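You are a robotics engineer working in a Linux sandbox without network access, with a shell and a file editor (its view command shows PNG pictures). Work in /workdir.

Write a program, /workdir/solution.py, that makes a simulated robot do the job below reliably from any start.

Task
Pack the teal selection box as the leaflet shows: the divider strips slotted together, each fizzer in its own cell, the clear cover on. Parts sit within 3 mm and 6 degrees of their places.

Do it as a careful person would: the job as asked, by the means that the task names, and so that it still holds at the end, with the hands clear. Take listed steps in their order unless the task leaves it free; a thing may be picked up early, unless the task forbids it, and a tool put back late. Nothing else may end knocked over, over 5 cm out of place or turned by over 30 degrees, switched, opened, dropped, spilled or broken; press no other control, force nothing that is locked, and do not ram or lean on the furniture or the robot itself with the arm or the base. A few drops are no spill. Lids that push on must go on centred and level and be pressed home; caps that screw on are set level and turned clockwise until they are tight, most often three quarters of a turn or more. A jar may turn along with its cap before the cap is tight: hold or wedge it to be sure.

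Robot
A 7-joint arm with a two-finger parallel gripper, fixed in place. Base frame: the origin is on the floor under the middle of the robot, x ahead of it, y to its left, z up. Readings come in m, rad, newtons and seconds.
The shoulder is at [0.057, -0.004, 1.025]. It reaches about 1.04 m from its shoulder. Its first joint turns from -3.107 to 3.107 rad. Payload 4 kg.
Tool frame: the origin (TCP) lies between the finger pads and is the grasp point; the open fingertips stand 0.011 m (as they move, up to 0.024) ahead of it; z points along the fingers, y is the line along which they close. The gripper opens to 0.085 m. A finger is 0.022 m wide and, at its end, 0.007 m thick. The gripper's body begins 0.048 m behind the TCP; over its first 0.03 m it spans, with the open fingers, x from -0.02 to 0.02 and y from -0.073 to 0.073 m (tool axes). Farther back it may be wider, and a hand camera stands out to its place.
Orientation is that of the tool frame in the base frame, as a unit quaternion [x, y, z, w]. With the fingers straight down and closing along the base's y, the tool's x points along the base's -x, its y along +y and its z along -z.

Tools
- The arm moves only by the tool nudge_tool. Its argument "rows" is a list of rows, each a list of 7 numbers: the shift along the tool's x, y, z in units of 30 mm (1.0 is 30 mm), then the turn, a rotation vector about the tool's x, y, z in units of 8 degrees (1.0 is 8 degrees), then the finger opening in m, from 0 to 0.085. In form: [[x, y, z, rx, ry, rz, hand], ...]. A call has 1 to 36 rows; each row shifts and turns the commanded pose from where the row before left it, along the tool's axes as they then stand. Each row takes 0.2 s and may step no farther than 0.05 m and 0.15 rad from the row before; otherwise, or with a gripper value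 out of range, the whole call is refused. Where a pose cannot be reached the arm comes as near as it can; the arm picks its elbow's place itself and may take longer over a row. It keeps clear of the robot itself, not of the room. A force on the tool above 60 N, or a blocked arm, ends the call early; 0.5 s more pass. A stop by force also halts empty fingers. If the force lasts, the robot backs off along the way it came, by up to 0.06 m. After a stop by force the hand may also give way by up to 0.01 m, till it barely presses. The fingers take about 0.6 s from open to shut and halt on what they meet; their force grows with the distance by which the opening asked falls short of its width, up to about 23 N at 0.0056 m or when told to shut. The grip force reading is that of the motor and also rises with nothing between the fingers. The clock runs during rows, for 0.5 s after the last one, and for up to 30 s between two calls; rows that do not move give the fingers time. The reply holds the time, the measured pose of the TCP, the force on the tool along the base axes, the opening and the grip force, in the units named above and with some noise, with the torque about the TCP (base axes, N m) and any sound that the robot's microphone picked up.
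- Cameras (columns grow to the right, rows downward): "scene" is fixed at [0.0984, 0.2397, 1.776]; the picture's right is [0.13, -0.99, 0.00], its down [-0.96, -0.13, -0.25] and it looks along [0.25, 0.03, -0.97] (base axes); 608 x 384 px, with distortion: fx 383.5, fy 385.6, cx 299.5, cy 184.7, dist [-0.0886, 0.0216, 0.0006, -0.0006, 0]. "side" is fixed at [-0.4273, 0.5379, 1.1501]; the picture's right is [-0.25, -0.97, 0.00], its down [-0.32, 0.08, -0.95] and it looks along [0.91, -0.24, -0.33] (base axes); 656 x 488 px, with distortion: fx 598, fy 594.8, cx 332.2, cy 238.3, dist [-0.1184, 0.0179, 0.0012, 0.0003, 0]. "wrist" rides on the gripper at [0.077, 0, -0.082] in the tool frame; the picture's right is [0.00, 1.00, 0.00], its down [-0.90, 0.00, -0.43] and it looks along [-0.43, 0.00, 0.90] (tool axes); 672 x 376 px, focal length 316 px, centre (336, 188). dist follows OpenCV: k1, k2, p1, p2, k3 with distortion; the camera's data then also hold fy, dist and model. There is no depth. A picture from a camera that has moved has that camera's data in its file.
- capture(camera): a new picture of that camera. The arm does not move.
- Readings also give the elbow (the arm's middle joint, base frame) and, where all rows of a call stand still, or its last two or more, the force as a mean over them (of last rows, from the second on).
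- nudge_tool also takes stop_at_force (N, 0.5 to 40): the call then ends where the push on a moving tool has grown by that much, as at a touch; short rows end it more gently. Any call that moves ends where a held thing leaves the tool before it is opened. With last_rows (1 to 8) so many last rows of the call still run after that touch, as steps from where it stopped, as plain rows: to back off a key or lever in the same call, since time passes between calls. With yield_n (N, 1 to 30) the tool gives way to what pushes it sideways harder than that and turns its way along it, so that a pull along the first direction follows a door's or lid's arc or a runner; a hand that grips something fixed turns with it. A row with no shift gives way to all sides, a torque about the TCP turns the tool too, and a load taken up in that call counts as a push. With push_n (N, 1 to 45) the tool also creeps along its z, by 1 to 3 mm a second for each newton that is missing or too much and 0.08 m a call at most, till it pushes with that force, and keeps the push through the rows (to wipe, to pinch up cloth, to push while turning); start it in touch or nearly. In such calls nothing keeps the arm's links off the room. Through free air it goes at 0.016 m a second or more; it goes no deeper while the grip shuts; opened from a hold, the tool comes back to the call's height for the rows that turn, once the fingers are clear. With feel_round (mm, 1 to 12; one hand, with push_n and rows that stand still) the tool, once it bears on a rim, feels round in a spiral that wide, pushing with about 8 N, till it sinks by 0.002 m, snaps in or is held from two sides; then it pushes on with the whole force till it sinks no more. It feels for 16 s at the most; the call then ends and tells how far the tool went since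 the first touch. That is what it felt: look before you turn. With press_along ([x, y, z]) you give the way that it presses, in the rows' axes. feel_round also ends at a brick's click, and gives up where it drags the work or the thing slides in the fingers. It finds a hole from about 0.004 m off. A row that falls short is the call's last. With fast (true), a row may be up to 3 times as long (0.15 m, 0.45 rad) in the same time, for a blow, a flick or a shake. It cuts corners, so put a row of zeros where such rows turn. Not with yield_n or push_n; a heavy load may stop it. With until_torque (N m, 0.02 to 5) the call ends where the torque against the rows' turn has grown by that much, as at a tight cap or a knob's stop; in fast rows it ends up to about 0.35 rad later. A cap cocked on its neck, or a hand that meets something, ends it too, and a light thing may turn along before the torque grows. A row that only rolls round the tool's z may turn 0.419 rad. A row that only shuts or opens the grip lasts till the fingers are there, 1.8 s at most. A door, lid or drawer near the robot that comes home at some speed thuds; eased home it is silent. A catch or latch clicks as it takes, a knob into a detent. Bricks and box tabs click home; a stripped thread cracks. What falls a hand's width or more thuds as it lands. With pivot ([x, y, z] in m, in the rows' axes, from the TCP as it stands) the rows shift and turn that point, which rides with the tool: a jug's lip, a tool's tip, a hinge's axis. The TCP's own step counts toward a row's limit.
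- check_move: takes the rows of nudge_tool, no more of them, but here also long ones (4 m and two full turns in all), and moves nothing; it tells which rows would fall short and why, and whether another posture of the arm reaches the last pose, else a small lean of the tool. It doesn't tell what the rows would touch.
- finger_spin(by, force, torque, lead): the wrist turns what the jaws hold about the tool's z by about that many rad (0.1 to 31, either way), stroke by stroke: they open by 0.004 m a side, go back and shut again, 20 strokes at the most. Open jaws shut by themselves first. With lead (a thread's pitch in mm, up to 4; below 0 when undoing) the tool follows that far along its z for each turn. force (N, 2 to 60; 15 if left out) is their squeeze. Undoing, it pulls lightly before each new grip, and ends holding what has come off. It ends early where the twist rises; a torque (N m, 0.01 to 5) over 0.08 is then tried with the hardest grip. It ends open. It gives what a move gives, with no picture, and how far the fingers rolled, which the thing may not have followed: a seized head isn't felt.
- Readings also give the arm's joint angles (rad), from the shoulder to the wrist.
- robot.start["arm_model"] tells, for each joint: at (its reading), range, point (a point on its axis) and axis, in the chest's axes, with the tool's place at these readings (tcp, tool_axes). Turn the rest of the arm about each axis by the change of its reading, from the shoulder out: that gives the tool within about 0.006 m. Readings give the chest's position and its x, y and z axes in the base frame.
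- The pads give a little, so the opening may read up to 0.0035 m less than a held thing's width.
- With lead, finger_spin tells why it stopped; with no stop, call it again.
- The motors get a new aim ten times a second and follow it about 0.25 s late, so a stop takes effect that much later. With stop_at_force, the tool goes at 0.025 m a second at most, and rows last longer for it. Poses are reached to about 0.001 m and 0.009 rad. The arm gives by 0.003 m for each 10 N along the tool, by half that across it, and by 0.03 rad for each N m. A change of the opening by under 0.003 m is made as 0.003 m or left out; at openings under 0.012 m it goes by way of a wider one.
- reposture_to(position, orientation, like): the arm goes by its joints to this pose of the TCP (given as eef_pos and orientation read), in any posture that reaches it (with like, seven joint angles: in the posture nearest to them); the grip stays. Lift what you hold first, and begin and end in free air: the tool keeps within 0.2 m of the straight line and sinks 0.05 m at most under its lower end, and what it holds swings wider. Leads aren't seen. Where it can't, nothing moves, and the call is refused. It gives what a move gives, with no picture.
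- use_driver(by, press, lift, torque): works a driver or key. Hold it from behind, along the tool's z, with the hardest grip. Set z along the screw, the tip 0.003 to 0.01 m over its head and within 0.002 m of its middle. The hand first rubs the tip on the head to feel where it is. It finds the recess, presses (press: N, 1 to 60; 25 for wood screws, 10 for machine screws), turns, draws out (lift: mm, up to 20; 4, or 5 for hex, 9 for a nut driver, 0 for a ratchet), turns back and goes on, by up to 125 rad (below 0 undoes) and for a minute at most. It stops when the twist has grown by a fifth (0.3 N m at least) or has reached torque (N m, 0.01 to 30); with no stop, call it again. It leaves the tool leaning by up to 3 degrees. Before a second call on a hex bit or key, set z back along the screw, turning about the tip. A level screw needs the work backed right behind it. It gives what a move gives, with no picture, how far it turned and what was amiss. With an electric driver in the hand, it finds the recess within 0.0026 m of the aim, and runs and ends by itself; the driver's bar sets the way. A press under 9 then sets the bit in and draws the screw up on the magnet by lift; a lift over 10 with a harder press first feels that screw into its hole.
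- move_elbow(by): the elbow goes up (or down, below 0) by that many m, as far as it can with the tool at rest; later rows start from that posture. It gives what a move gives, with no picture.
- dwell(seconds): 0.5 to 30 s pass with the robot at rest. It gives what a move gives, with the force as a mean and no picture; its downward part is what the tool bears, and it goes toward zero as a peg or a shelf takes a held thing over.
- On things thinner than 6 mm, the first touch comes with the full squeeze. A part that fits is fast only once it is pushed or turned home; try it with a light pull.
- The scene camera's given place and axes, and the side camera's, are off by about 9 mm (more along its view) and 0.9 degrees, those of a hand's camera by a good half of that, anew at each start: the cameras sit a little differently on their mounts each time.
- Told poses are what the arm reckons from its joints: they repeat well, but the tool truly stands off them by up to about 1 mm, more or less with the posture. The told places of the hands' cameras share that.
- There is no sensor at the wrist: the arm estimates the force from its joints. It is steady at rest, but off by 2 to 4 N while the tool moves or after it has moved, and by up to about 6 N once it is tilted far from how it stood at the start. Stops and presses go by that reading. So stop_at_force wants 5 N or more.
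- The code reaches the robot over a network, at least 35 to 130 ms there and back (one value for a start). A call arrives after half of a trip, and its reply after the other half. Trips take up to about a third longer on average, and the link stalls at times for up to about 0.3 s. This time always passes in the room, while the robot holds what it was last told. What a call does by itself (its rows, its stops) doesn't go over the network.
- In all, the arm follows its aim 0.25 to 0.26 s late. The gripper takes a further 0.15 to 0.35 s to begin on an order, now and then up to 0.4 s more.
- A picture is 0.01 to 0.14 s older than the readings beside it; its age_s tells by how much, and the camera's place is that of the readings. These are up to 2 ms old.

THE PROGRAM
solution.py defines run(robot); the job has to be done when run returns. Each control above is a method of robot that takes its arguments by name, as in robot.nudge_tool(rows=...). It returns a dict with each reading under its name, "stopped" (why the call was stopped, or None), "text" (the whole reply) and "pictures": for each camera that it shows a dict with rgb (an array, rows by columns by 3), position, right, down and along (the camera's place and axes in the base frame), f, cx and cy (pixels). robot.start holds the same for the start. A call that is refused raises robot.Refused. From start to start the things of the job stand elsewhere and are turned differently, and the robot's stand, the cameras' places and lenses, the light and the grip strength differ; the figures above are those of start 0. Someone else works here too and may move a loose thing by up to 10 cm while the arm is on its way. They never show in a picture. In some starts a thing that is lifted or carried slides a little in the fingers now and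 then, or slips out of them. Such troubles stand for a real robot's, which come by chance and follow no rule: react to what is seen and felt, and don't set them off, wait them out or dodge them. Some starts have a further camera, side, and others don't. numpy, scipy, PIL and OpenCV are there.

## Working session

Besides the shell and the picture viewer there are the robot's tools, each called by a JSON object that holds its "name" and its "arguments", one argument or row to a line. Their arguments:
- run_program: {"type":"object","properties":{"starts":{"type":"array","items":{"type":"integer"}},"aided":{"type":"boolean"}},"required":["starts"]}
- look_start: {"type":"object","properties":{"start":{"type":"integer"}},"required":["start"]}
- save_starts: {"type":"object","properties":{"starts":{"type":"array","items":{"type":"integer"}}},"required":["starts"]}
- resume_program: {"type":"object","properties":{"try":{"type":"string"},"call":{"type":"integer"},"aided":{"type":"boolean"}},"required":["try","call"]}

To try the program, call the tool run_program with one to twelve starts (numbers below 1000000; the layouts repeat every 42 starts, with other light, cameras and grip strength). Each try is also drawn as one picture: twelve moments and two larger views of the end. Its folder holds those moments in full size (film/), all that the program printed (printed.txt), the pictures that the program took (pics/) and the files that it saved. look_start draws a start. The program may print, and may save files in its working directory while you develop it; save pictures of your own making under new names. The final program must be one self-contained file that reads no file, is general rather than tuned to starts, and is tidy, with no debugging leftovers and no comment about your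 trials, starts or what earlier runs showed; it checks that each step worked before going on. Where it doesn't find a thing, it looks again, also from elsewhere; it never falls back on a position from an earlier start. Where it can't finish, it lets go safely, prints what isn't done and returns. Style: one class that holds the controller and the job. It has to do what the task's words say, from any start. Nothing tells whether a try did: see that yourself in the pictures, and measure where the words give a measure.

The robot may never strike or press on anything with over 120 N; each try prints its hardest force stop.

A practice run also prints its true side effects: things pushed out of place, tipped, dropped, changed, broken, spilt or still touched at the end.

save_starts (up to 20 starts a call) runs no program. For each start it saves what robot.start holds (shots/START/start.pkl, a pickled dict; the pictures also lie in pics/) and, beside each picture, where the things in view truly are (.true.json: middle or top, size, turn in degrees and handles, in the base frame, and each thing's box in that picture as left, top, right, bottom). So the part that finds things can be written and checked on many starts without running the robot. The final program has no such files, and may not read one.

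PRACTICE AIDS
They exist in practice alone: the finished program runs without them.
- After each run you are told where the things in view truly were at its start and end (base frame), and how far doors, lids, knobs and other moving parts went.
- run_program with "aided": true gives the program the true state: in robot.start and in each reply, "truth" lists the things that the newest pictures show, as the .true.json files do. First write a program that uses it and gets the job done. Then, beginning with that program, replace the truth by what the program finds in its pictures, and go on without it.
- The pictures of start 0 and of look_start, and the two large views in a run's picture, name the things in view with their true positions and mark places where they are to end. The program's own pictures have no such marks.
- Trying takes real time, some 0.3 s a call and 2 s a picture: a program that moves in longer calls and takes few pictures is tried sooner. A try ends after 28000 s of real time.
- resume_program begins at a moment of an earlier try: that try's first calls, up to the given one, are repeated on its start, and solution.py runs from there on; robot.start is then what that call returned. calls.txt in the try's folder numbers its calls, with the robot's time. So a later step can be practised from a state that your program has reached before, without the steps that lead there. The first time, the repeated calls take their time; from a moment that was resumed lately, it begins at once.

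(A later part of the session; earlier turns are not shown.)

```bash
cd /workdir; ls; ls src dev runs 2>/dev/null; wc -l src/*.py; cat dev/build.sh
```

```text
dev
pics
runs
shots
solution.py
src
src_old1
src_old2
start0
dev:
base.py
build.sh
design.py
ed.py
fitbox.py
fz.py
fz2.py
fz3.py
hooks.py
m.png
m2.png
mont.py
mp.py
places.py
q0.npy
rp.py
shape.py
slides.py
sol.py
t1.py
t10.py
t11.py
t12.py
t13.py
t14.py
t2.py
t3.py
t4.py
t5.py
t6.py
t7.py
t8.py
t9.py
truth.py
v.py
vis.py
x_arm.py
x_collect.py
x_rel.py

runs:
002_start1
005_start0
006_start0
007_start0
008_start0
009_start0
010_start0
011_start10
011_start22
011_start25
011_start4
011_start8
011_start9
012_start0
012_start1
012_start25
012_start3
013_start1
013_start25
014_start42
014_start43
014_start45
014_start46
014_start51
014_start52
014_start66
014_start67
015_start66

src:
a_head.py
b_arm.py
c_cam.py
d_box.py
e_hold.py
f_strip.py
g_fizz.py
h_cover.py
z_run.py
  248 src/a_head.py
  167 src/b_arm.py
  150 src/c_cam.py
  132 src/d_box.py
  111 src/e_hold.py
   95 src/f_strip.py
  272 src/g_fizz.py
   92 src/h_cover.py
   25 src/z_run.py
 1292 total
#!/bin/bash
cd /workdir; cat src/*.py dev/hooks.py $1 > solution.py; cat src/*.py dev/hooks.py > dev/sol.py; python3 -c "import ast;ast.parse(open('solution.py').read())"
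```

```bash
cd /workdir; cat src/a_head.py src/b_arm.py
```

```text
"""Pack the selection box: slot the dividers in, fill the cells, put the cover on.

Everything is found with the hand camera, whose mount is first calibrated on the box.
Poses are 4x4 matrices in the base frame, lengths are in metres.
"""
from functools import partial
from types import SimpleNamespace

import cv2
import numpy as np
from scipy.optimize import least_squares
from scipy.spatial.transform import Rotation

MM = 0.001
DEG = np.pi / 180
UP = np.array([0.0, 0.0, 1.0])

# The work place. Heights are above the table top.
TABLE = 0.74
BOARD = 0.0075
CLEAR, CLEAR_OF_FIZZERS = 0.068, 0.048
SURVEY = 0.42
WIDE = 0.085
HOPELESS = 100

# The hand camera's nominal place and axes (right, down, along) in the tool frame.
CAMERA = np.array([[0, -0.90283, -0.43, 0.077],
                   [1, 0, 0, 0],
                   [0, -0.43, 0.90283, -0.0817],
                   [0, 0, 0, 1]])

# The box: origin on the table under its middle, label on the -y wall.
TRAY = np.array([0.107, 0.056])
RIM, PLINTH, FLOOR = 0.028, 0.008, 0.004
PITCH = np.array([0.052, 0.053])

# The strips in the leaflet's order: origin in the middle of the top edge.
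# Their length, where they stand in the rack, and their place in the box (x, turn in degrees).
LONG, SHORT, STRIP_HEIGHT, STRIP_THICK = 0.206, 0.104, 0.022, 0.003
STRIPS = {"long strip": (LONG, (0, 0), (0, 0)),
          "middle strip": (SHORT, (-0.061, -0.023), (0, 90)),
          "left strip": (SHORT, (0.061, -0.023), (-PITCH[0], 90)),
          "right strip": (SHORT, (0, -0.046), (PITCH[0], 90))}

# The fizzers in the leaflet's order: origin in the middle, axes as the box's once packed.
# Their cell, colour (as chroma), symmetry and the ways to close the fingers on them, in degrees.
FIZZERS = {"heart": ((-1.5, 0.5), (0.35, 0.15), 1, 90),
           "star": ((-0.5, 0.5), (0.06, -0.54), 5, 90),
           "egg": ((0.5, 0.5), (-0.27, 0.27), 1, 0),
           "round": ((1.5, 0.5), (0.3, -0.31), 12, 0),
           "clover": ((-1.5, -0.5), (-0.34, -0.235), 4, 45),
           "flower": ((-0.5, -0.5), (0.105, 0.36), 6, 0),
           "square": ((0.5, -0.5), (0.55, 0.02), 4, 0),
           "hexagon": ((1.5, -0.5), (-0.02, 0.01), 6, 0)}
TALL = 0.032
SET_DOWN_LEANS = np.array([-20, 10, 55]) * DEG

# The cover: origin in the middle of its lower edge, with a ribbon across and a bow on top.
COVER = np.array([0.11, 0.059])
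COVER_HEIGHT, RIBBON, BOW = 0.0352, 0.005, 0.018

# The leaflet: origin in the middle of its lower edge, leaning back along +y.
LEAFLET_WIDTH, LEAFLET_SLOPE = 0.42, 54 * DEG


def pose(x=0.0, y=0.0, z=0.0, yaw=0.0):
    c, s = np.cos(yaw), np.sin(yaw)
    return np.array([[c, -s, 0, x], [s, c, 0, y], [0, 0, 1, z], [0, 0, 0, 1]], float)


def turn(rotvec):
    out = np.eye(4)
    out[:3, :3] = cv2.Rodrigues(np.array(rotvec, float))[0]
    return out


def rotvec(frame):
    return Rotation.from_matrix(frame[:3, :3]).as_rotvec()


def inverse(frame):
    out = np.eye(4)
    out[:3, :3] = frame[:3, :3].T
    out[:3, 3] = -out[:3, :3] @ frame[:3, 3]
    return out


def apply(frame, points):
    return np.asarray(points, float) @ frame[:3, :3].T + frame[:3, 3]


def shifted(frame, by):
    out = frame.copy()
    out[:3, 3] += by
    return out


def nudged(frame, step):
    """The frame shifted by step[:3] and turned about its origin by step[3:], in base axes."""
    out = turn(step[3:]) @ frame
    out[:3, 3] = frame[:3, 3] + step[:3]
    return out


def wrap(angle, period=2 * np.pi):
    return (angle + period / 2) % period - period / 2


def yaw_of(frame):
    return np.arctan2(frame[1, 0], frame[0, 0])


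def tilt_of(frame):
    return np.arccos(np.clip(frame[2, 2], -1, 1))


def hand_pose(point, heading, lean=0.0):
    """Fingers down at a point, the camera looking along the heading."""
    return pose(*point, heading) @ np.diag([-1.0, 1, -1, 1]) @ turn([0, lean, 0])


def righted(tool, most):
    """The tool's pose with no more than this lean."""
    axis, lean = np.cross(UP, tool[:3, 2]), np.arccos(np.clip(-tool[2, 2], -1, 1))
    return tool if lean <= most else nudged(tool, np.r_[0, 0, 0, axis / np.sin(lean) * (lean - most)])


def heading_of(tool):
    ahead = np.cross(tool[:3, 1], UP) - tool[:3, 0]
    return np.arctan2(ahead[1], ahead[0])


def finger_reach(opening):
    """How far the fingertips stand ahead of the TCP."""
    return np.sqrt(0.057 ** 2 - (opening / 2 - 0.005) ** 2) - 0.0325


def hand_blocks(opening):
    """The hand as blocks in the tool frame, each by two opposite corners."""
    tip, half = finger_reach(opening), opening / 2
    side = np.array([[(-0.011, half, tip - 0.036), (0.011, half + 0.007, tip)],
                     [(-0.013, 0, -0.048), (0.013, half + 0.022, tip - 0.04)],
                     [(-0.02, 0, -0.078), (0.02, 0.06 + 0.3 * half, -0.048)],
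                     [(-0.058, 0, -0.11), (0.1, 0.02, -0.075)],
                     [(0.04, 0, -0.15), (0.09, 0.045, -0.13)],
                     [(-0.04, 0, -0.2), (0.04, 0.04, -0.09)],
                     [(-0.04, 0, -0.32), (0.04, 0.04, -0.26)]])
    return np.sort(np.vstack([side, side * [1, -1, 1]]), axis=1)


def corners(blocks):
    return np.asarray(blocks)[..., grid(*[(0, 1)] * 3), (0, 1, 2)].reshape(-1, 3)


def gap(points, frame, blocks):
    """The least distance from points to blocks that are given in a frame; below zero inside."""
    local, blocks = apply(inverse(frame), points)[:, None], np.reshape(blocks, (-1, 2, 3))
    beyond = np.maximum(blocks[:, 0] - local, local - blocks[:, 1])
    return (np.linalg.norm(np.maximum(beyond, 0), axis=2) + np.minimum(beyond.max(2), 0)).min()


def grid(*axes):
    return np.stack(np.meshgrid(*axes, indexing="ij"), -1).reshape(-1, len(axes))


def ramp(value, low, high):
    return np.clip((value - low) / (high - low), 0, 1)


def sample(image, pixels):
    pixels = pixels.astype(np.float32)
    return cv2.remap(image, pixels[..., 0], pixels[..., 1], cv2.INTER_LINEAR)


def segments(lines):
    """Points, tangents and outward directions along (start, end, outward, count) lines."""
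    parts = [(np.linspace(a, b, n), np.tile(np.subtract(b, a), (n, 1)), np.tile(out, (n, 1)))
             for a, b, out, n in lines]
    return [np.vstack(column).astype(float) for column in zip(*parts)]


def box_sides(half, low, high, eye, axes=(0, 1)):
    """The lines that bound a block as seen from a point: the foot of near sides, the top of far ones."""
    lines = []
    for axis, side in grid(axes, (1, -1)):
        out, span = np.eye(3)[axis] * side, np.eye(3)[1 - axis] * max(half[1 - axis] - 0.004, 0.0007)
        middle = out * half[axis] + UP * (low if eye @ out > half[axis] else high)
        lines.append((middle - span, middle + span, out, 6 + int(half[1 - axis] / 0.0026)))
    return segments(lines)


# Each cue gives, for colours, a signal that falls across the thing's outline, and how much
# a colour looks like the thing.
def teal_cue(rgb):
    r, g, b = np.moveaxis(rgb, -1, 0)
    return (g + b) / 2 - r, ramp((np.minimum(g, b) - r) / (r + g + b + 12), 0.02, 0.09)


def white_cue(rgb):
    low, high = rgb.min(-1), rgb.max(-1)
    return low, ramp((high - low) / (high + 8), 0.32, 0.18) * ramp(low, 35, 60)


def haze_cue(rgb):
    return rgb[..., 2], np.ones(rgb.shape[:-1])


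def contrast(rgb):
    """Colours along a line, with shading played down."""
    grey = rgb.mean(-1, keepdims=True)
    return (rgb - 0.67 * grey) * 110 / (grey.mean(-2, keepdims=True) + 30)


def chroma(rgb):
    logs = np.log(np.maximum(rgb, 0) + 10)
    return logs[..., ::2] - logs[..., 1:2]


def enclosure(rgb):
    """For each cell of a plan view, the share of directions in which an edge lies 6 to 13 cells away."""
    slopes, light = np.stack(np.gradient(rgb, axis=(0, 1)), -1), cv2.blur(rgb.mean(2), (9, 9)) + 20
    offsets, total = np.moveaxis(np.mgrid[-13:14, -13:14], 0, -1), 0
    for angle in np.arange(12) * 30 * DEG:
        out, across = pose(yaw=angle)[:2, :2]
        spoke = (offsets @ out > 6) & (np.abs(offsets @ across) < 0.7)
        edge = ramp(np.linalg.norm(slopes @ out, axis=2) / light, 0.06, 0.16)
        total = total + cv2.dilate(edge, spoke.astype(np.uint8), borderValue=0) / 12
    return cv2.GaussianBlur(total, (0, 0), 1)


def fizzer_outline(name):
    t = np.arange(60) * 6 * DEG
    sin, cos = np.sin(t), np.cos(t)
    if name == "heart":
        return np.c_[18.3 * sin ** 3, 2.9 + 1.145 * np.cos(np.outer(t, (1, 2, 3, 4))) @ (13, -5, -2, -1)] * MM
    if name == "egg":
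        return np.c_[15 * sin * (1 - 0.16 * cos), 18.9 * cos] * MM
    radius = {"star": 15.7 + 4.25 * np.cos(5 * t), "round": 17.4, "clover": 15.8 + 3 * np.cos(4 * t),
              "flower": 15.75 + 2.7 * np.cos(6 * t), "square": 15.45 / (sin ** 6 + cos ** 6) ** (1 / 6),
              "hexagon": 16.9 / np.cos(t % (60 * DEG) - 30 * DEG)}[name]
    return np.c_[radius * sin, radius * cos] * MM


def fizzer_rings(name):
    """The outline at the flat foot, and at three heights of the rounded top."""
    outline = fizzer_outline(name)
    return np.array([np.c_[outline * scale, np.full(len(outline), TALL / 2 - depth)]
                     for depth, scale in ((TALL, 1), (0.0055, 1), (0.0018, 0.93), (0, 0.79))])


class Packer:
    def __init__(self, robot):
        self.robot = robot
        self.reading = robot.start
        self.opening = WIDE
        model = robot.start["arm_model"]
        joints = np.array(model["point"])
        self.shoulder = np.r_[joints[0, :2], joints[1, 2]] + robot.start["chest position"]
        self.links = np.linalg.norm(joints[[3, 5]] - joints[[1, 3]], axis=1)
        self.hand_length = np.linalg.norm(joints[5] - model["tcp"])

        self.mount, self.bias, self.white = np.zeros(6), np.zeros(3), np.zeros(2)
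        self.aimed = self.tool
        self.box = self.leaflet = None
        self.part = self.held = None
        self.strips = [self.new_part(name, corners([(-length / 2, -STRIP_THICK / 2, -STRIP_HEIGHT), (length / 2, STRIP_THICK / 2, 0)]),
                                     pose(x, 0, FLOOR + STRIP_HEIGHT, yaw * DEG), 2, self.seek_strip,
                                     (0.003, 0.001, 0, 0, 0, 0.01), length=length, rack=rack)
                       for name, (length, rack, (x, yaw)) in STRIPS.items()]
        self.fizzers = [self.new_part(name + " fizzer", fizzer_rings(name).reshape(-1, 3),
                                      pose(*PITCH * cell, FLOOR + TALL / 2), symmetry, self.seek_fizzer,
                                      (0.002, 0.0003, 0.002, 0.005, 0.05, 0.02),
                                      shape=name, colour=np.array(colour), closing=closing * DEG, spot=None)
                        for name, (cell, colour, symmetry, closing) in FIZZERS.items()]
        self.cover = self.new_part("cover", corners([(*-COVER, 0), (*COVER, COVER_HEIGHT)]), pose(z=PLINTH), 2,
                                   self.seek_cover, (0.002, 0.001, 0.002, 0.01, 0.03, 0.02))

    @staticmethod
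    def new_part(name, points, place, symmetry, seek, play, **more):
        """A part: its hull, its place in the box, how its outline is sought, and its play in the fingers."""
        turns = [pose(yaw=2 * np.pi * k / symmetry) for k in range(symmetry)]
        return SimpleNamespace(name=name, points=points, place=place, turns=turns, seek=seek, play=play,
                               frame=None, packed=False, **more)

    # ------------------------------------------------------------------ the arm

    @property
    def tool(self):
        out = np.eye(4)
        out[:3, :3] = Rotation.from_quat(self.reading["orientation"]).as_matrix()
        out[:3, 3] = self.reading["eef_pos"] + self.bias
        return out

    def stretch(self, tool):
        """From the shoulder to the wrist."""
        return apply(tool, (0, 0, -self.hand_length)) - self.shoulder

    def spare_reach(self, tool):
        return self.links.sum() - np.linalg.norm(self.stretch(tool))

    def wrist(self, tool):
        """How far the wrist is bent down, and how far it is rolled, at a pose with the elbow up."""
        (upper, fore), stretch = self.links, self.stretch(tool)
        length, side = np.linalg.norm(stretch), np.cross(UP, stretch) / np.hypot(*stretch[:2])
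        droop = np.arccos(np.clip((length ** 2 + fore ** 2 - upper ** 2) / (2 * length * fore), -1, 1))
        forearm = apply(turn(side * droop), stretch / length)
        axis = np.cross(forearm, tool[:3, 2])
        return np.arctan2(axis @ side, forearm @ tool[:3, 2]), np.arctan2(axis @ tool[:3, 0], -axis @ tool[:3, 1])

    def strain(self, tool):
        """A cost that grows as a pose nears the ends of the arm's reach or of the wrist's range."""
        spare = min(map(self.spare_reach, (tool, tool @ pose(z=-0.05), shifted(tool, UP * 0.04))))
        bend, roll = np.abs(np.subtract(self.wrist(tool), (68 * DEG, 0)))
        return (0.3 * roll + 4 * ramp(roll, 140 * DEG, 170 * DEG) + 2 * ramp(spare, 0.02, 0.008) + 3 * ramp(bend, 35 * DEG, 46 * DEG)
                + HOPELESS * (ramp(spare, 0.008, 0.002) + ramp(bend, 46 * DEG, 56 * DEG) + ramp(spare, 0.4, 0.5)))

    def back_gap(self, points):
        """How far points are from the leaflet and from the things that stand beside it."""
        if self.leaflet is None:
            return np.inf
        half = LEAFLET_WIDTH / 2
        return min(gap(points, self.leaflet @ turn([LEAFLET_SLOPE, 0, 0]), [(-half, 0, -0.04), (half, 0.33, 0)]),
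                   gap(points, self.leaflet, [(0.33, 0.01, -0.1), (0.8, 0.4, 0.15), (-0.8, 0.01, -0.1), (-0.33, 0.4, 0.02)]))

    def crowding(self, tool, opening, part):
        """A cost that grows as the hand comes near anything but this part."""
        blocks = hand_blocks(opening)
        hand = apply(tool, corners(blocks))
        below = min(hand[:, 2].min() - TABLE - BOARD, gap(hand, self.box, [(*-TRAY, 0), (*TRAY, RIM)]))
        beside = min([self.back_gap(hand)] + [gap([other.spot], tool, blocks) - 0.021 for other in self.fizzers
                                              if other is not part and other.spot is not None])
        return 3000 * max(0.0008 - below, 0) + 2000 * max(0.001 - beside, 0) + 2 * ramp(beside, 0.008, 0.001)

    def turn_to(self, goal):
        """The turn about the vertical that takes the hand to a pose within the wrist's range."""
        tool, roll = self.tool, self.reading["joint angles"][6]
        short = wrap(heading_of(goal) - heading_of(tool))
        end = roll + wrap(self.wrist(tool)[1] - roll) + short
        end += wrap(self.wrist(goal)[1] - end)
        return short - 2 * np.pi * np.sign(end) if abs(end) > 185 * DEG else short

    def raise_elbow(self):
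        """Brings the elbow back up if it has swung to a side."""
        stretch, elbow = self.stretch(self.tool), self.reading["elbow"] - self.shoulder
        side = np.cross(UP, stretch) / np.hypot(*stretch[:2])
        if abs(elbow @ side) > max(0.35 * elbow @ np.cross(stretch, side) / np.linalg.norm(stretch), 0.04):
            self.reading = self.robot.move_elbow(by=0.4)

    def line(self, start, goal, step, spin=None):
        """Poses along a straight line, drawn in where the arm would be stretched out."""
        spin = wrap(heading_of(goal) - heading_of(start)) if spin is None else spin
        rest = rotvec(inverse(pose(yaw=spin) @ start) @ goal)
        shift = goal[:3, 3] - start[:3, 3]
        count = int(max(np.linalg.norm(shift) / step, (abs(spin) + np.linalg.norm(rest)) / 0.14)) + 1
        way = []
        for share in np.arange(1, count + 1) / count:
            now = pose(yaw=spin * share) @ start @ turn(rest * share)
            now[:3, 3] = start[:3, 3] + shift * share
            way.append(shifted(now, self.stretch(now) * (1.5, 1.5, 0) * min(self.spare_reach(now) - 0.005, 0)))
        return way

    def follow(self, way, **options):
        """Takes the tool through these poses; false if it was stopped or fell short."""
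        for first in range(0, len(way), 30):
            rows = []
            for now in way[first:first + 30]:
                delta, self.aimed = inverse(self.aimed) @ now, now
                count = int(max(np.linalg.norm(delta[:3, 3]) / 0.049, np.linalg.norm(rotvec(delta)) / 0.149)) + 1
                rows += [[*(delta[:3, 3] / 0.03 / count), *(rotvec(delta) / (8 * DEG) / count), self.opening]] * count
            self.reading = self.robot.nudge_tool(rows=np.array(rows[:36], float).tolist(), **options)
            error = np.r_[self.tool[:3, 3] - self.aimed[:3, 3], rotvec(self.tool @ inverse(self.aimed))]
            if self.reading["stopped"] or np.linalg.norm(error[:3]) > 0.006 or np.linalg.norm(error[3:]) > 0.05:
                self.note("short", inverse(self.aimed) @ self.tool, self.reading["joint angles"])
                self.aimed = self.tool
                return False
        if not options:
            self.aimed = nudged(self.aimed, 0.4 * error)
        return True

    def move(self, *goals, step=0.02, **options):
        way = [self.aimed]
        for goal in goals:
            way += self.line(way[-1], goal, step)
        return self.follow(way[1:], **options)

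    def travel(self, goal, step=0.035):
        """Up until the hand and its load pass over everything, across with the turn that the wrist allows, and down."""
        start, spin = self.aimed, self.turn_to(goal)
        clear = CLEAR_OF_FIZZERS if self.part in self.fizzers else CLEAR
        points = corners(hand_blocks(self.opening))
        if self.part is not None:
            points = np.vstack([points, apply(self.held, self.part.points)])
        for top in min(start[2, 3], goal[2, 3]) + np.arange(35) * 0.01:
            high, over = (shifted(end, UP * max(top - end[2, 3], 0)) for end in (start, goal))
            ends = [righted(end, 25 * DEG) if abs(spin) > 20 * DEG else end for end in (high, over)]
            across = self.line(high, ends[0], step)[:-1] + self.line(*ends, step, spin) + self.line(ends[1], over, step)
            swept = np.vstack([apply(tool, points) for tool in [high] + across])
            if swept[:, 2].min() > TABLE + clear and self.back_gap(swept) > 0.006:
                break
        legs = [list(leg) for leg in np.array_split(across, int(abs(spin) / (100 * DEG)) + 1)]
        if top > start[2, 3] + MM:
            legs[0] = self.line(start, high, step / 2) + legs[0]
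        if top > goal[2, 3] + MM:
            legs[-1] += self.line(over, goal, step / 2)
            legs[-1] += legs[-1][-1:]
        for leg in legs:
            self.raise_elbow()
            if not self.follow(leg):
                return False
        return True

    def grip(self, opening):
        self.opening = float(np.clip(opening, 0, WIDE))
        self.reading = self.robot.nudge_tool(rows=[[0] * 6 + [self.opening]] * 2)
        return self.reading["grip_width"]
```

```bash
cd /workdir; cat src/c_cam.py src/d_box.py src/e_hold.py
```

```text
    # ------------------------------------------------------------------ the cameras

    def look(self, camera="wrist"):
        picture = self.robot.capture(camera=camera)["pictures"][camera]
        view = self.view_of(picture)
        if camera == "wrist":
            view.tool = view.told @ inverse(CAMERA)
            view.opening = self.reading["grip_width"]
            self.bias = view.tool[:3, 3] - self.reading["eef_pos"]
            self.mask_fingers(view)
        return view

    @staticmethod
    def view_of(picture):
        told = np.eye(4)
        u, _, v = np.linalg.svd(np.array([picture["right"], picture["down"], picture["along"]]).T)
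        told[:3, :3], told[:3, 3] = u @ v, picture["position"]
        rgb = np.asarray(picture["rgb"], np.float32)
        return SimpleNamespace(rgb=rgb, told=told, tool=None, free=np.ones(rgb.shape[:2], np.float32),
                               focal=np.array([picture["f"], picture.get("fy", picture["f"])]),
                               centre=np.array([picture["cx"], picture["cy"]]) - 0.5,
                               dist=picture.get("dist"))

    def eye(self, view, mount=None):
        if view.tool is None:
            return view.told
        return view.tool @ nudged(CAMERA, self.mount if mount is None else mount)

    def project(self, view, points, mount=None):
        seen = apply(inverse(self.eye(view, mount)), points)
        flat = seen[..., :2] / np.maximum(seen[..., 2:], MM)
        if view.dist is not None:
            square = np.minimum((flat ** 2).sum(-1, keepdims=True), 1.5)
            flat = flat * (1 + view.dist[0] * square + view.dist[1] * square ** 2)
        return flat * view.focal + view.centre

    def blank(self, view, points, margin, free=None):
        hull = cv2.convexHull(np.clip(self.project(view, points), -4000, 4000).astype(np.int32))
        free = view.free if free is None else free
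        cv2.fillConvexPoly(free, hull, 0)
        cv2.polylines(free, [hull], True, 0, 2 * margin)

    def mask_fingers(self, view):
        tip, half = finger_reach(view.opening), view.opening / 2
        margin = 3 if self.mount.any() else 18
        for side in (1, -1):
            pad = grid([-0.011, 0.011], [half, half + 0.008], [tip, tip - 0.04])
            link = grid([-0.016, 0.016], [half, half + 0.035], [tip - 0.038, -0.05])
            for part in (pad, link):
                self.blank(view, apply(view.tool, part * [1, side, 1]), margin)
        cv2.rectangle(view.free, (0, 0), view.free.shape[::-1], 0, 6)

    def aim(self, point, distance, heading, lean=0.0, aside=0.0):
        """The tool pose from which a point is seen from this far, tipped and raised as reach and room ask."""
        tool = hand_pose((0, 0, 0), heading, lean)
        tool = shifted(tool, -apply(tool @ CAMERA, (-aside, -0.08 * distance, distance)))
        axis = np.cross(point, UP) / np.hypot(*point[:2])
        for tip in np.arange(0, 0.8, 0.04):
            goal = shifted(turn(axis * tip) @ tool, point)
            hand = apply(goal, corners(hand_blocks(WIDE)))
            lift = max(TABLE + CLEAR - hand[:, 2].min(), 0)
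            while self.back_gap(hand + UP * lift) < 0.012:
                lift += 0.01
            goal = shifted(goal, UP * lift)
            if self.spare_reach(goal) > 0.012:
                break
        return goal

    def plan_view(self, view, middle, half, height, cell):
        """The picture laid on a level plane: colours, where they are known, and each cell's place."""
        steps = np.arange(-half, half, cell)
        places = grid(middle[0] + steps, middle[1] + steps, [TABLE + height]).reshape(len(steps), -1, 3)
        pixels = self.project(view, places)
        return sample(view.rgb, pixels), sample(view.free, pixels), places

    @staticmethod
    def match(scores, places, patches, yaws):
        """Best score and pose of a pattern of (x, y, half length, half width, weight) patches."""
        cell = places[1, 0, 0] - places[0, 0, 0]
        size = int(max(np.hypot(abs(x) + a, abs(y) + b) for x, y, a, b, _ in patches) / cell) + 2
        steps = np.arange(-size, size + 1) * cell
        best = (-np.inf, None)
        for yaw in yaws:
            local = grid(steps, steps) @ pose(yaw=yaw)[:2, :2]
            kernel = 0
            for x, y, a, b, weight in patches:
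                inside = ramp(np.abs(local - (x, y)) - (a, b), cell / 2, -cell / 2).prod(1)
                kernel = kernel + weight * inside / inside.sum()
            response = cv2.filter2D(scores.astype(np.float32), -1, kernel.reshape(len(steps), -1),
                                    borderType=cv2.BORDER_CONSTANT)
            peak = np.unravel_index(response.argmax(), response.shape)
            if response[peak] > best[0]:
                best = (response[peak], pose(*places[peak], yaw))
        return best

    def edges(self, view, frame, outline, cue, reach, unlike=0.0):
        """Seeks a thing's outline across each of its points: points, pixels, normals, found, in view.

        The more unlike is asked for, the less an edge counts that has the thing's colour on both sides."""
        points, tangents, outward = outline
        at = self.project(view, apply(frame, points))
        along = self.project(view, apply(frame, points + 1e-3 * tangents)) - at
        along /= np.linalg.norm(along, axis=1, keepdims=True) + 1e-12
        normal = along[:, ::-1] * (1, -1)
        away = self.project(view, apply(frame, points + 1e-4 * outward)) - at
        normal *= np.where((normal * away).sum(1, keepdims=True) < 0, -1, 1)
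        steps = np.arange(-reach - 3, reach + 3.1, 0.5)
        line = at[:, None] + steps[:, None] * normal[:, None]
        signal, like = cue(sum(sample(view.rgb, line + side * along[:, None]) for side in (-1.5, 0, 1.5)) / 3)
        fall = signal[:, :-2] - signal[:, 2:]
        if fall.ndim == 3:
            fall = np.linalg.norm(fall, axis=2)
        like = np.maximum(like[:, :-12], like[:, 3:-9]) * (1 - unlike * np.minimum(like[:, 12:], like[:, 9:-3]))
        score = np.sqrt(np.maximum(fall[:, 5:-5], 0)) * like * sample(view.free, line[:, 6:-6])
        each = np.arange(len(points))[:, None]
        peak = (score * (1 - 0.4 * (steps[6:-6] / reach) ** 2)).argmax(1)[:, None]
        near = peak + 5 + np.arange(-3, 4)
        weight = np.maximum(fall[each, near] - 0.5 * fall[each, peak + 5], 0) + 1e-9
        offset = (weight * steps[near + 1]).sum(1) / weight.sum(1)
        found = score[each, peak][:, 0] > 1.8
        return points, at + offset[:, None] * normal, normal, found, sample(view.free, at[:, None])[:, 0] > 0.5

    def fit(self, views, start, seek, freedom, reaches, axes=None):
        """Fits a pose to the edges that seek finds; freedom is the doubt along and about the axes.

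        Gives the pose and the share of the outline in view that lies on an edge."""
        frame, total = start, np.zeros(6)
        basis = np.kron(np.eye(2), (start if axes is None else axes)[:3, :3]) * np.maximum(freedom, 1e-9)
        for reach in reaches:
            found = [(view, *seek(view, frame, reach)) for view in views]
            scale = max(reach / 4, 0.6)
            for _ in range(3):
                matrix, vector, agree = np.eye(6), -total, []
                for view, points, pixels, normals, weight, visible in found:
                    eye, points = self.eye(view), apply(frame, points)
                    seen = apply(inverse(eye), points)
                    flat = seen[:, :2] / np.maximum(seen[:, 2:], MM)
                    error = ((flat * view.focal + view.centre - pixels) * normals).sum(1)
                    slope = np.c_[normals, -(normals * flat).sum(1)] @ eye[:3, :3].T
                    slope *= view.focal[0] / np.maximum(seen[:, 2:], MM)
                    slope = np.c_[slope, np.cross(points - frame[:3, 3], slope)] @ basis
                    agree.append((weight * ramp(np.abs(error), 1.8, 0.8))[visible])
                    weight = weight * visible / (scale ** 2 + error ** 2 + error ** 4 / (3 * scale) ** 2)
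                    matrix = matrix + slope.T @ (slope * weight[:, None])
                    vector = vector - slope.T @ (weight * error)
                total = total + np.linalg.solve(matrix, vector)
                frame = nudged(start, basis @ total)
        agree = np.concatenate(agree)
        return frame, agree.sum() / max(len(agree), 20)

    # ------------------------------------------------------------------ the box and the leaflet

    def seek_box(self, view, frame, reach, axes=(0, 1)):
        eye = apply(inverse(frame), self.eye(view)[:3, 3])
        return self.edges(view, frame, box_sides(TRAY, PLINTH, RIM, eye, axes), teal_cue, reach, 0.7)

    def spot_box(self, view, middle, half):
        rgb, free, places = self.plan_view(view, middle, half, RIM, 0.004)
        a, b = TRAY
        patches = [(0, s * (b - 0.006), a, 0.005, 0.3) for s in (1, -1)]
        patches += [(s * (a - 0.006), 0, 0.005, b, 0.2) for s in (1, -1)]
        patches += [(0, s * (b + 0.016), a, 0.005, -0.5) for s in (1, -1)]
        patches += [(s * (a + 0.016), 0, 0.005, b, -0.5) for s in (1, -1)]
        score, frame = self.match(teal_cue(rgb)[1] * free, places, patches, np.arange(0, 180, 4) * DEG)
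        return score, shifted(frame, -UP * RIM)

    def fit_box(self, view, start, doubt=0.01):
        reaches = (14, 8, 4, 3) if doubt > 0.003 else (5, 3, 3)
        return self.fit([view], start, self.seek_box, (doubt, doubt, 0, 0, 0, 8 * doubt), reaches)

    def survey(self, point):
        """A picture from high over a point."""
        heading = np.arctan2(point[1], point[0]) - np.pi if self.leaflet is None else yaw_of(self.leaflet) - np.pi / 2
        tool = hand_pose((point[0], point[1], TABLE + SURVEY), heading, 0.25)
        self.travel(shifted(tool, -0.02 * tool[:3, 0]))
        return self.look()

    def find_box(self):
        """Seeks the box where it was last, or where the fixed camera sees teal, then all round."""
        if self.box is None:
            hint = self.spot_box(self.look("scene"), (0.3, 0.3), 0.7)[1][:3, 3]
        else:
            hint = self.box[:3, 3]
        bearing = np.arctan2(hint[1], hint[0])
        others = [0.6 * np.array([np.cos(bearing + a), np.sin(bearing + a)]) for a in (0, 0.6, -0.6, 1.2, -1.2)]
        for point in [hint[:2] * min(1, 0.72 / np.linalg.norm(hint[:2]))] + others:
            view = self.survey(point)
            score, frame = self.spot_box(view, point, 0.5)
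            if score > 0.45:
                frame, share = self.fit_box(view, frame)
                if share > 0.4:
                    if self.box is not None and np.cos(yaw_of(frame) - yaw_of(self.box)) < 0:
                        frame = frame @ pose(yaw=np.pi)
                    self.box = frame
                    return view
        raise RuntimeError("the box was not found")

    def find_leaflet(self, view):
        rgb, free, places = self.plan_view(view, self.box[:2, 3], 0.4, 0, 0.004)
        half = LEAFLET_WIDTH / 2
        patches = [(0, 0.012, half - 0.004, 0.01, 1), (0, -0.008, half, 0.005, -1)]
        patches += [(s * (half + 0.016), 0.006, 0.008, 0.006, -0.2) for s in (1, -1)]
        facing = np.arctan2(self.box[1, 3], self.box[0, 3]) - np.pi / 2
        score, frame = self.match(white_cue(rgb)[1] * free, places, patches, facing + np.arange(-45, 46) * DEG)
        if score > 0.4:
            self.leaflet = frame
            sheet = grid(np.linspace(-half, half, 60), np.linspace(0.003, 0.1, 20), [0])
            pixels = self.project(view, apply(frame @ turn([LEAFLET_SLOPE, 0, 0]), sheet))[None]
            paper = sample(view.rgb, pixels)
            self.white = np.median(chroma(paper[white_cue(paper)[1] * sample(view.free, pixels) > 0.5]), axis=0)
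        return score > 0.4

    def calibrate(self):
        """Finds how the camera sits on its mount, from views of the box with the hand turned."""
        facing = yaw_of(self.leaflet) - np.pi / 2
        views, frames = [], []
        for spin, distance, lean, aside in ((0, 0.3, 0.2, 0.14), (0, 0.3, 0.2, -0.14), (0, 0.18, 0, 0),
                                            (-85, 0.28, 0.2, 0.14), (-85, 0.28, 0.2, -0.14),
                                            (85, 0.21, 0.35, 0), (85, 0.23, 0, 0)):
            self.travel(self.aim(self.box[:3, 3] + UP * RIM, distance, facing + spin * DEG, lean, aside))
            views.append(self.look())
            frames.append(self.fit([views[-1]], self.box, self.seek_box, (0.01, 0.01, 0.005, 0, 0, 0.05), (20, 10, 5))[0])
        box = self.box
        for reach in (5, 4, 3, 3):
            found = [self.seek_box(view, frame, reach) for view, frame in zip(views, frames)]

            def errors(q):
                frame = pose(q[6], q[7], TABLE, q[8])
                return np.concatenate([((self.project(view, apply(frame, points), q[:6]) - pixels) * normals).sum(1)[ok & seen]
                                       for view, (points, pixels, normals, ok, seen) in zip(views, found)])

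            start = np.r_[self.mount, box[:2, 3], yaw_of(box)]
            q = least_squares(errors, start, x_scale=0.01, loss="soft_l1", f_scale=0.4).x
            self.mount, box = q[:6], pose(q[6], q[7], TABLE, q[8])
            frames = [box] * len(views)
        shares = [self.fit([view], box, self.seek_box, np.zeros(6), (3,))[1] for view in views]
        self.note("calibration", self.mount[:3] / MM, self.mount[3:] / DEG, shares, np.median(np.abs(errors(q))), box)
        if min(shares) < 0.55:
            self.mount = np.zeros(6)
            return False
        self.box = box
        return True

    def read_label(self):
        """Turns the box's frame so that the label is on its -y wall."""
        nearer = 0 if self.box[:2, 1] @ self.box[:2, 3] > 0 else np.pi
        for flip in (nearer, nearer + np.pi):
            frame = self.box @ pose(yaw=flip)
            options = [self.aim(frame[:3, 3], 0.3, yaw_of(frame) + a, 0, -0.15 * np.cos(a)) for a in (0, np.pi)]
            self.travel(min(options, key=lambda tool: abs(self.turn_to(tool))))
            view = self.look()
            frame, share = self.fit_box(view, frame)
            label = grid(np.linspace(-0.025, 0.025, 20), [-TRAY[1]], np.linspace(0.015, 0.022, 4))
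            teal = teal_cue(sample(view.rgb, self.project(view, apply(frame, label))[None]))[1].mean()
            self.note("label", share, teal)
            if share > 0.5 and teal < 0.5:
                self.box = frame
                return True
        return False

    def watch_box(self, view, close=False):
        """Updates the box's pose from a picture; false if it isn't where it was.

        From afar, sides and ends both have to fit; a close picture may show only some of them."""
        for doubt, enough in [(0.001, 0)] if close else [(0.001, 0.7), (0.01, 0.4)]:
            frame, share = self.fit_box(view, self.box, doubt)
            shares = [self.fit([view], frame, partial(self.seek_box, axes=[axis]), np.zeros(6), (3,))[1] for axis in (0, 1)]
            self.note("box", share, shares, inverse(self.box) @ frame)
            if share > 0.4 and min(shares) >= enough:
                self.box = frame
                return True
        return close

    def take_stock(self):
        for _ in range(3):
            view = self.find_box()
            if not self.find_leaflet(view) and not self.find_leaflet(self.survey(self.box[:2, 3] * 1.1)):
                continue
            if self.calibrate() and self.read_label():
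                return
        raise RuntimeError("the box and the leaflet could not be measured")

    # ------------------------------------------------------------------ taking and carrying a part

    def refit(self, part, views, start, freedom, reaches, axes=None):
        return self.fit(views, start, partial(part.seek, part), freedom, reaches, axes)

    def take(self, part, grasp, width, lift=0.015):
        """Comes down on a grasp, shuts the fingers and lifts; false if the part isn't in them."""
        opening = self.opening
        self.move(grasp @ pose(z=-0.02))
        self.move(grasp, grasp, step=0.004, stop_at_force=8)
        self.note("at grasp", inverse(grasp) @ self.tool)
        if np.linalg.norm(self.tool[:3, 3] - grasp[:3, 3]) > 0.003 or not max(width - 0.006, MM) < self.grip(0) < width + 0.004:
            self.note("missed", self.reading["grip_width"], width)
            self.release(opening)
            return False
        self.part, self.held = part, inverse(self.tool) @ part.frame
        self.held[1, 3] = (inverse(grasp) @ part.frame)[1, 3]
        self.note("T:gripped", part, self.tool @ self.held, self.reading["grip_width"], width, self.reading["finger_force"], self.held)
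        self.move(shifted(self.aimed, UP * lift), step=0.005)
        return self.holding()

    def holding(self):
        """Whether the part is still in the fingers; if it isn't, notes where it left them."""
        if self.part is not None and self.reading["stopped"]:
            self.grip(0)
        if self.part is not None and self.reading["grip_width"] < MM:
            self.note("LOST", self.part.name, self.tool)
            self.part.frame, self.part = self.tool @ self.held, None
        return self.part is not None

    def carry(self, goal, move):
        """Moves a held part, going on after a stop; false if it is lost on the way."""
        for _ in range(3):
            arrived = move(goal)
            if not self.holding() or arrived:
                return self.holding()
        raise RuntimeError("the arm could not carry the " + self.part.name)

    def release(self, *openings):
        if self.part is not None:
            self.part.frame, self.part = self.tool @ self.held, None
        for opening in openings:
            self.grip(opening)
        self.move(self.aimed @ pose(z=-0.035), step=0.01)

    def best_place(self, part, held):
        """Of a part's equal places in the box, the one that the arm reaches best, after its cost."""
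        places = [part.place @ spin for spin in part.turns]
        costs = [self.strain(tool) + 1000 * max(0.006 - self.back_gap(apply(tool, corners(hand_blocks(0.04)))), 0)
                 + 0.35 * abs(wrap(yaw_of(self.box @ place) - yaw_of(part.frame)))
                 for place in places for tool in [self.box @ place @ inverse(held)]]
        return min(costs), places[np.argmin(costs)]

    def see_held(self, view):
        """Measures the part in the fingers. A fizzer is mostly hidden, so only a clear slide counts."""
        part, expected = self.part, view.tool @ self.held
        frame, share = self.refit(part, [view], expected, part.play, (8, 5, 3, 3), pose(yaw=heading_of(view.tool)))
        slide = inverse(expected) @ frame
        self.note("T:held", part, frame, share, slide)
        if share > 0.5 and (part not in self.fizzers or np.linalg.norm(slide[:3, 3]) > 0.0025 or tilt_of(slide) > 9 * DEG):
            self.held = inverse(view.tool) @ frame
        if part is not self.cover:
            self.blank(view, apply(frame, part.points), 3)

    def bring(self, heights):
        """Takes the held part over its place, measuring it and the box at each height on the way down.

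        Gives the tool's pose with the part in its place, or None if the part is lost."""
        level, place = 0, self.best_place(self.part, self.held)[1]
        for _ in range(len(heights) + 6):
            goal = shifted(self.box @ place @ inverse(self.held), UP * heights[level])
            if not self.carry(goal, self.move if level else self.travel):
                return None
            view = self.look()
            self.see_held(view)
            if not self.watch_box(view, level > 0):
                self.find_box()
                if not self.holding():
                    return None
                level, place = 0, self.best_place(self.part, self.held)[1]
                continue
            seat = self.box @ place @ inverse(self.held)
            level += np.linalg.norm(seat[:2, 3] - goal[:2, 3]) < 0.004
            if level == len(heights):
                return seat
        raise RuntimeError("the box could not be seen under the " + self.part.name)

    def ease_in(self, seat, swing, force):
        """Down to a seat, circling a little so that the held part finds its way in; gives the height left."""
        heights = np.arange(self.aimed[2, 3] - seat[2, 3], 0.002, -0.00035)
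        way = [shifted(seat, (swing * np.cos(k), swing * np.sin(k), height)) for k, height in enumerate(heights)]
        self.follow(way + [shifted(seat, UP * height * MM) for height in (1.5, 1, 0, -1, -1.5, -1.5)], stop_at_force=force)
        self.note("eased", swing, inverse(seat) @ self.tool, self.reading["ft_force"], self.reading["moment"])
        return self.tool[2, 3] - seat[2, 3]

    def misplacement(self, part):
        """How far a part is from the nearest of its places, in length and in angle."""
        errors = [inverse(self.box @ part.place @ spin) @ part.frame for spin in part.turns]
        error = min(errors, key=lambda error: abs(yaw_of(error)))
        self.note("T:misplacement", part, part.frame, error)
        angle = tilt_of(error) if len(errors) > 6 else np.linalg.norm(rotvec(error))
        return np.linalg.norm(error[:3, 3]), angle

    def view_round(self, point, distance, stands):
        """Pictures of a point from several (turn from facing the robot, lean) stands."""
        views = []
        for spin, lean in stands:
            self.travel(self.aim(point, distance, yaw_of(self.leaflet) + (spin - 90) * DEG, lean))
            views.append(self.look())
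        return views
```

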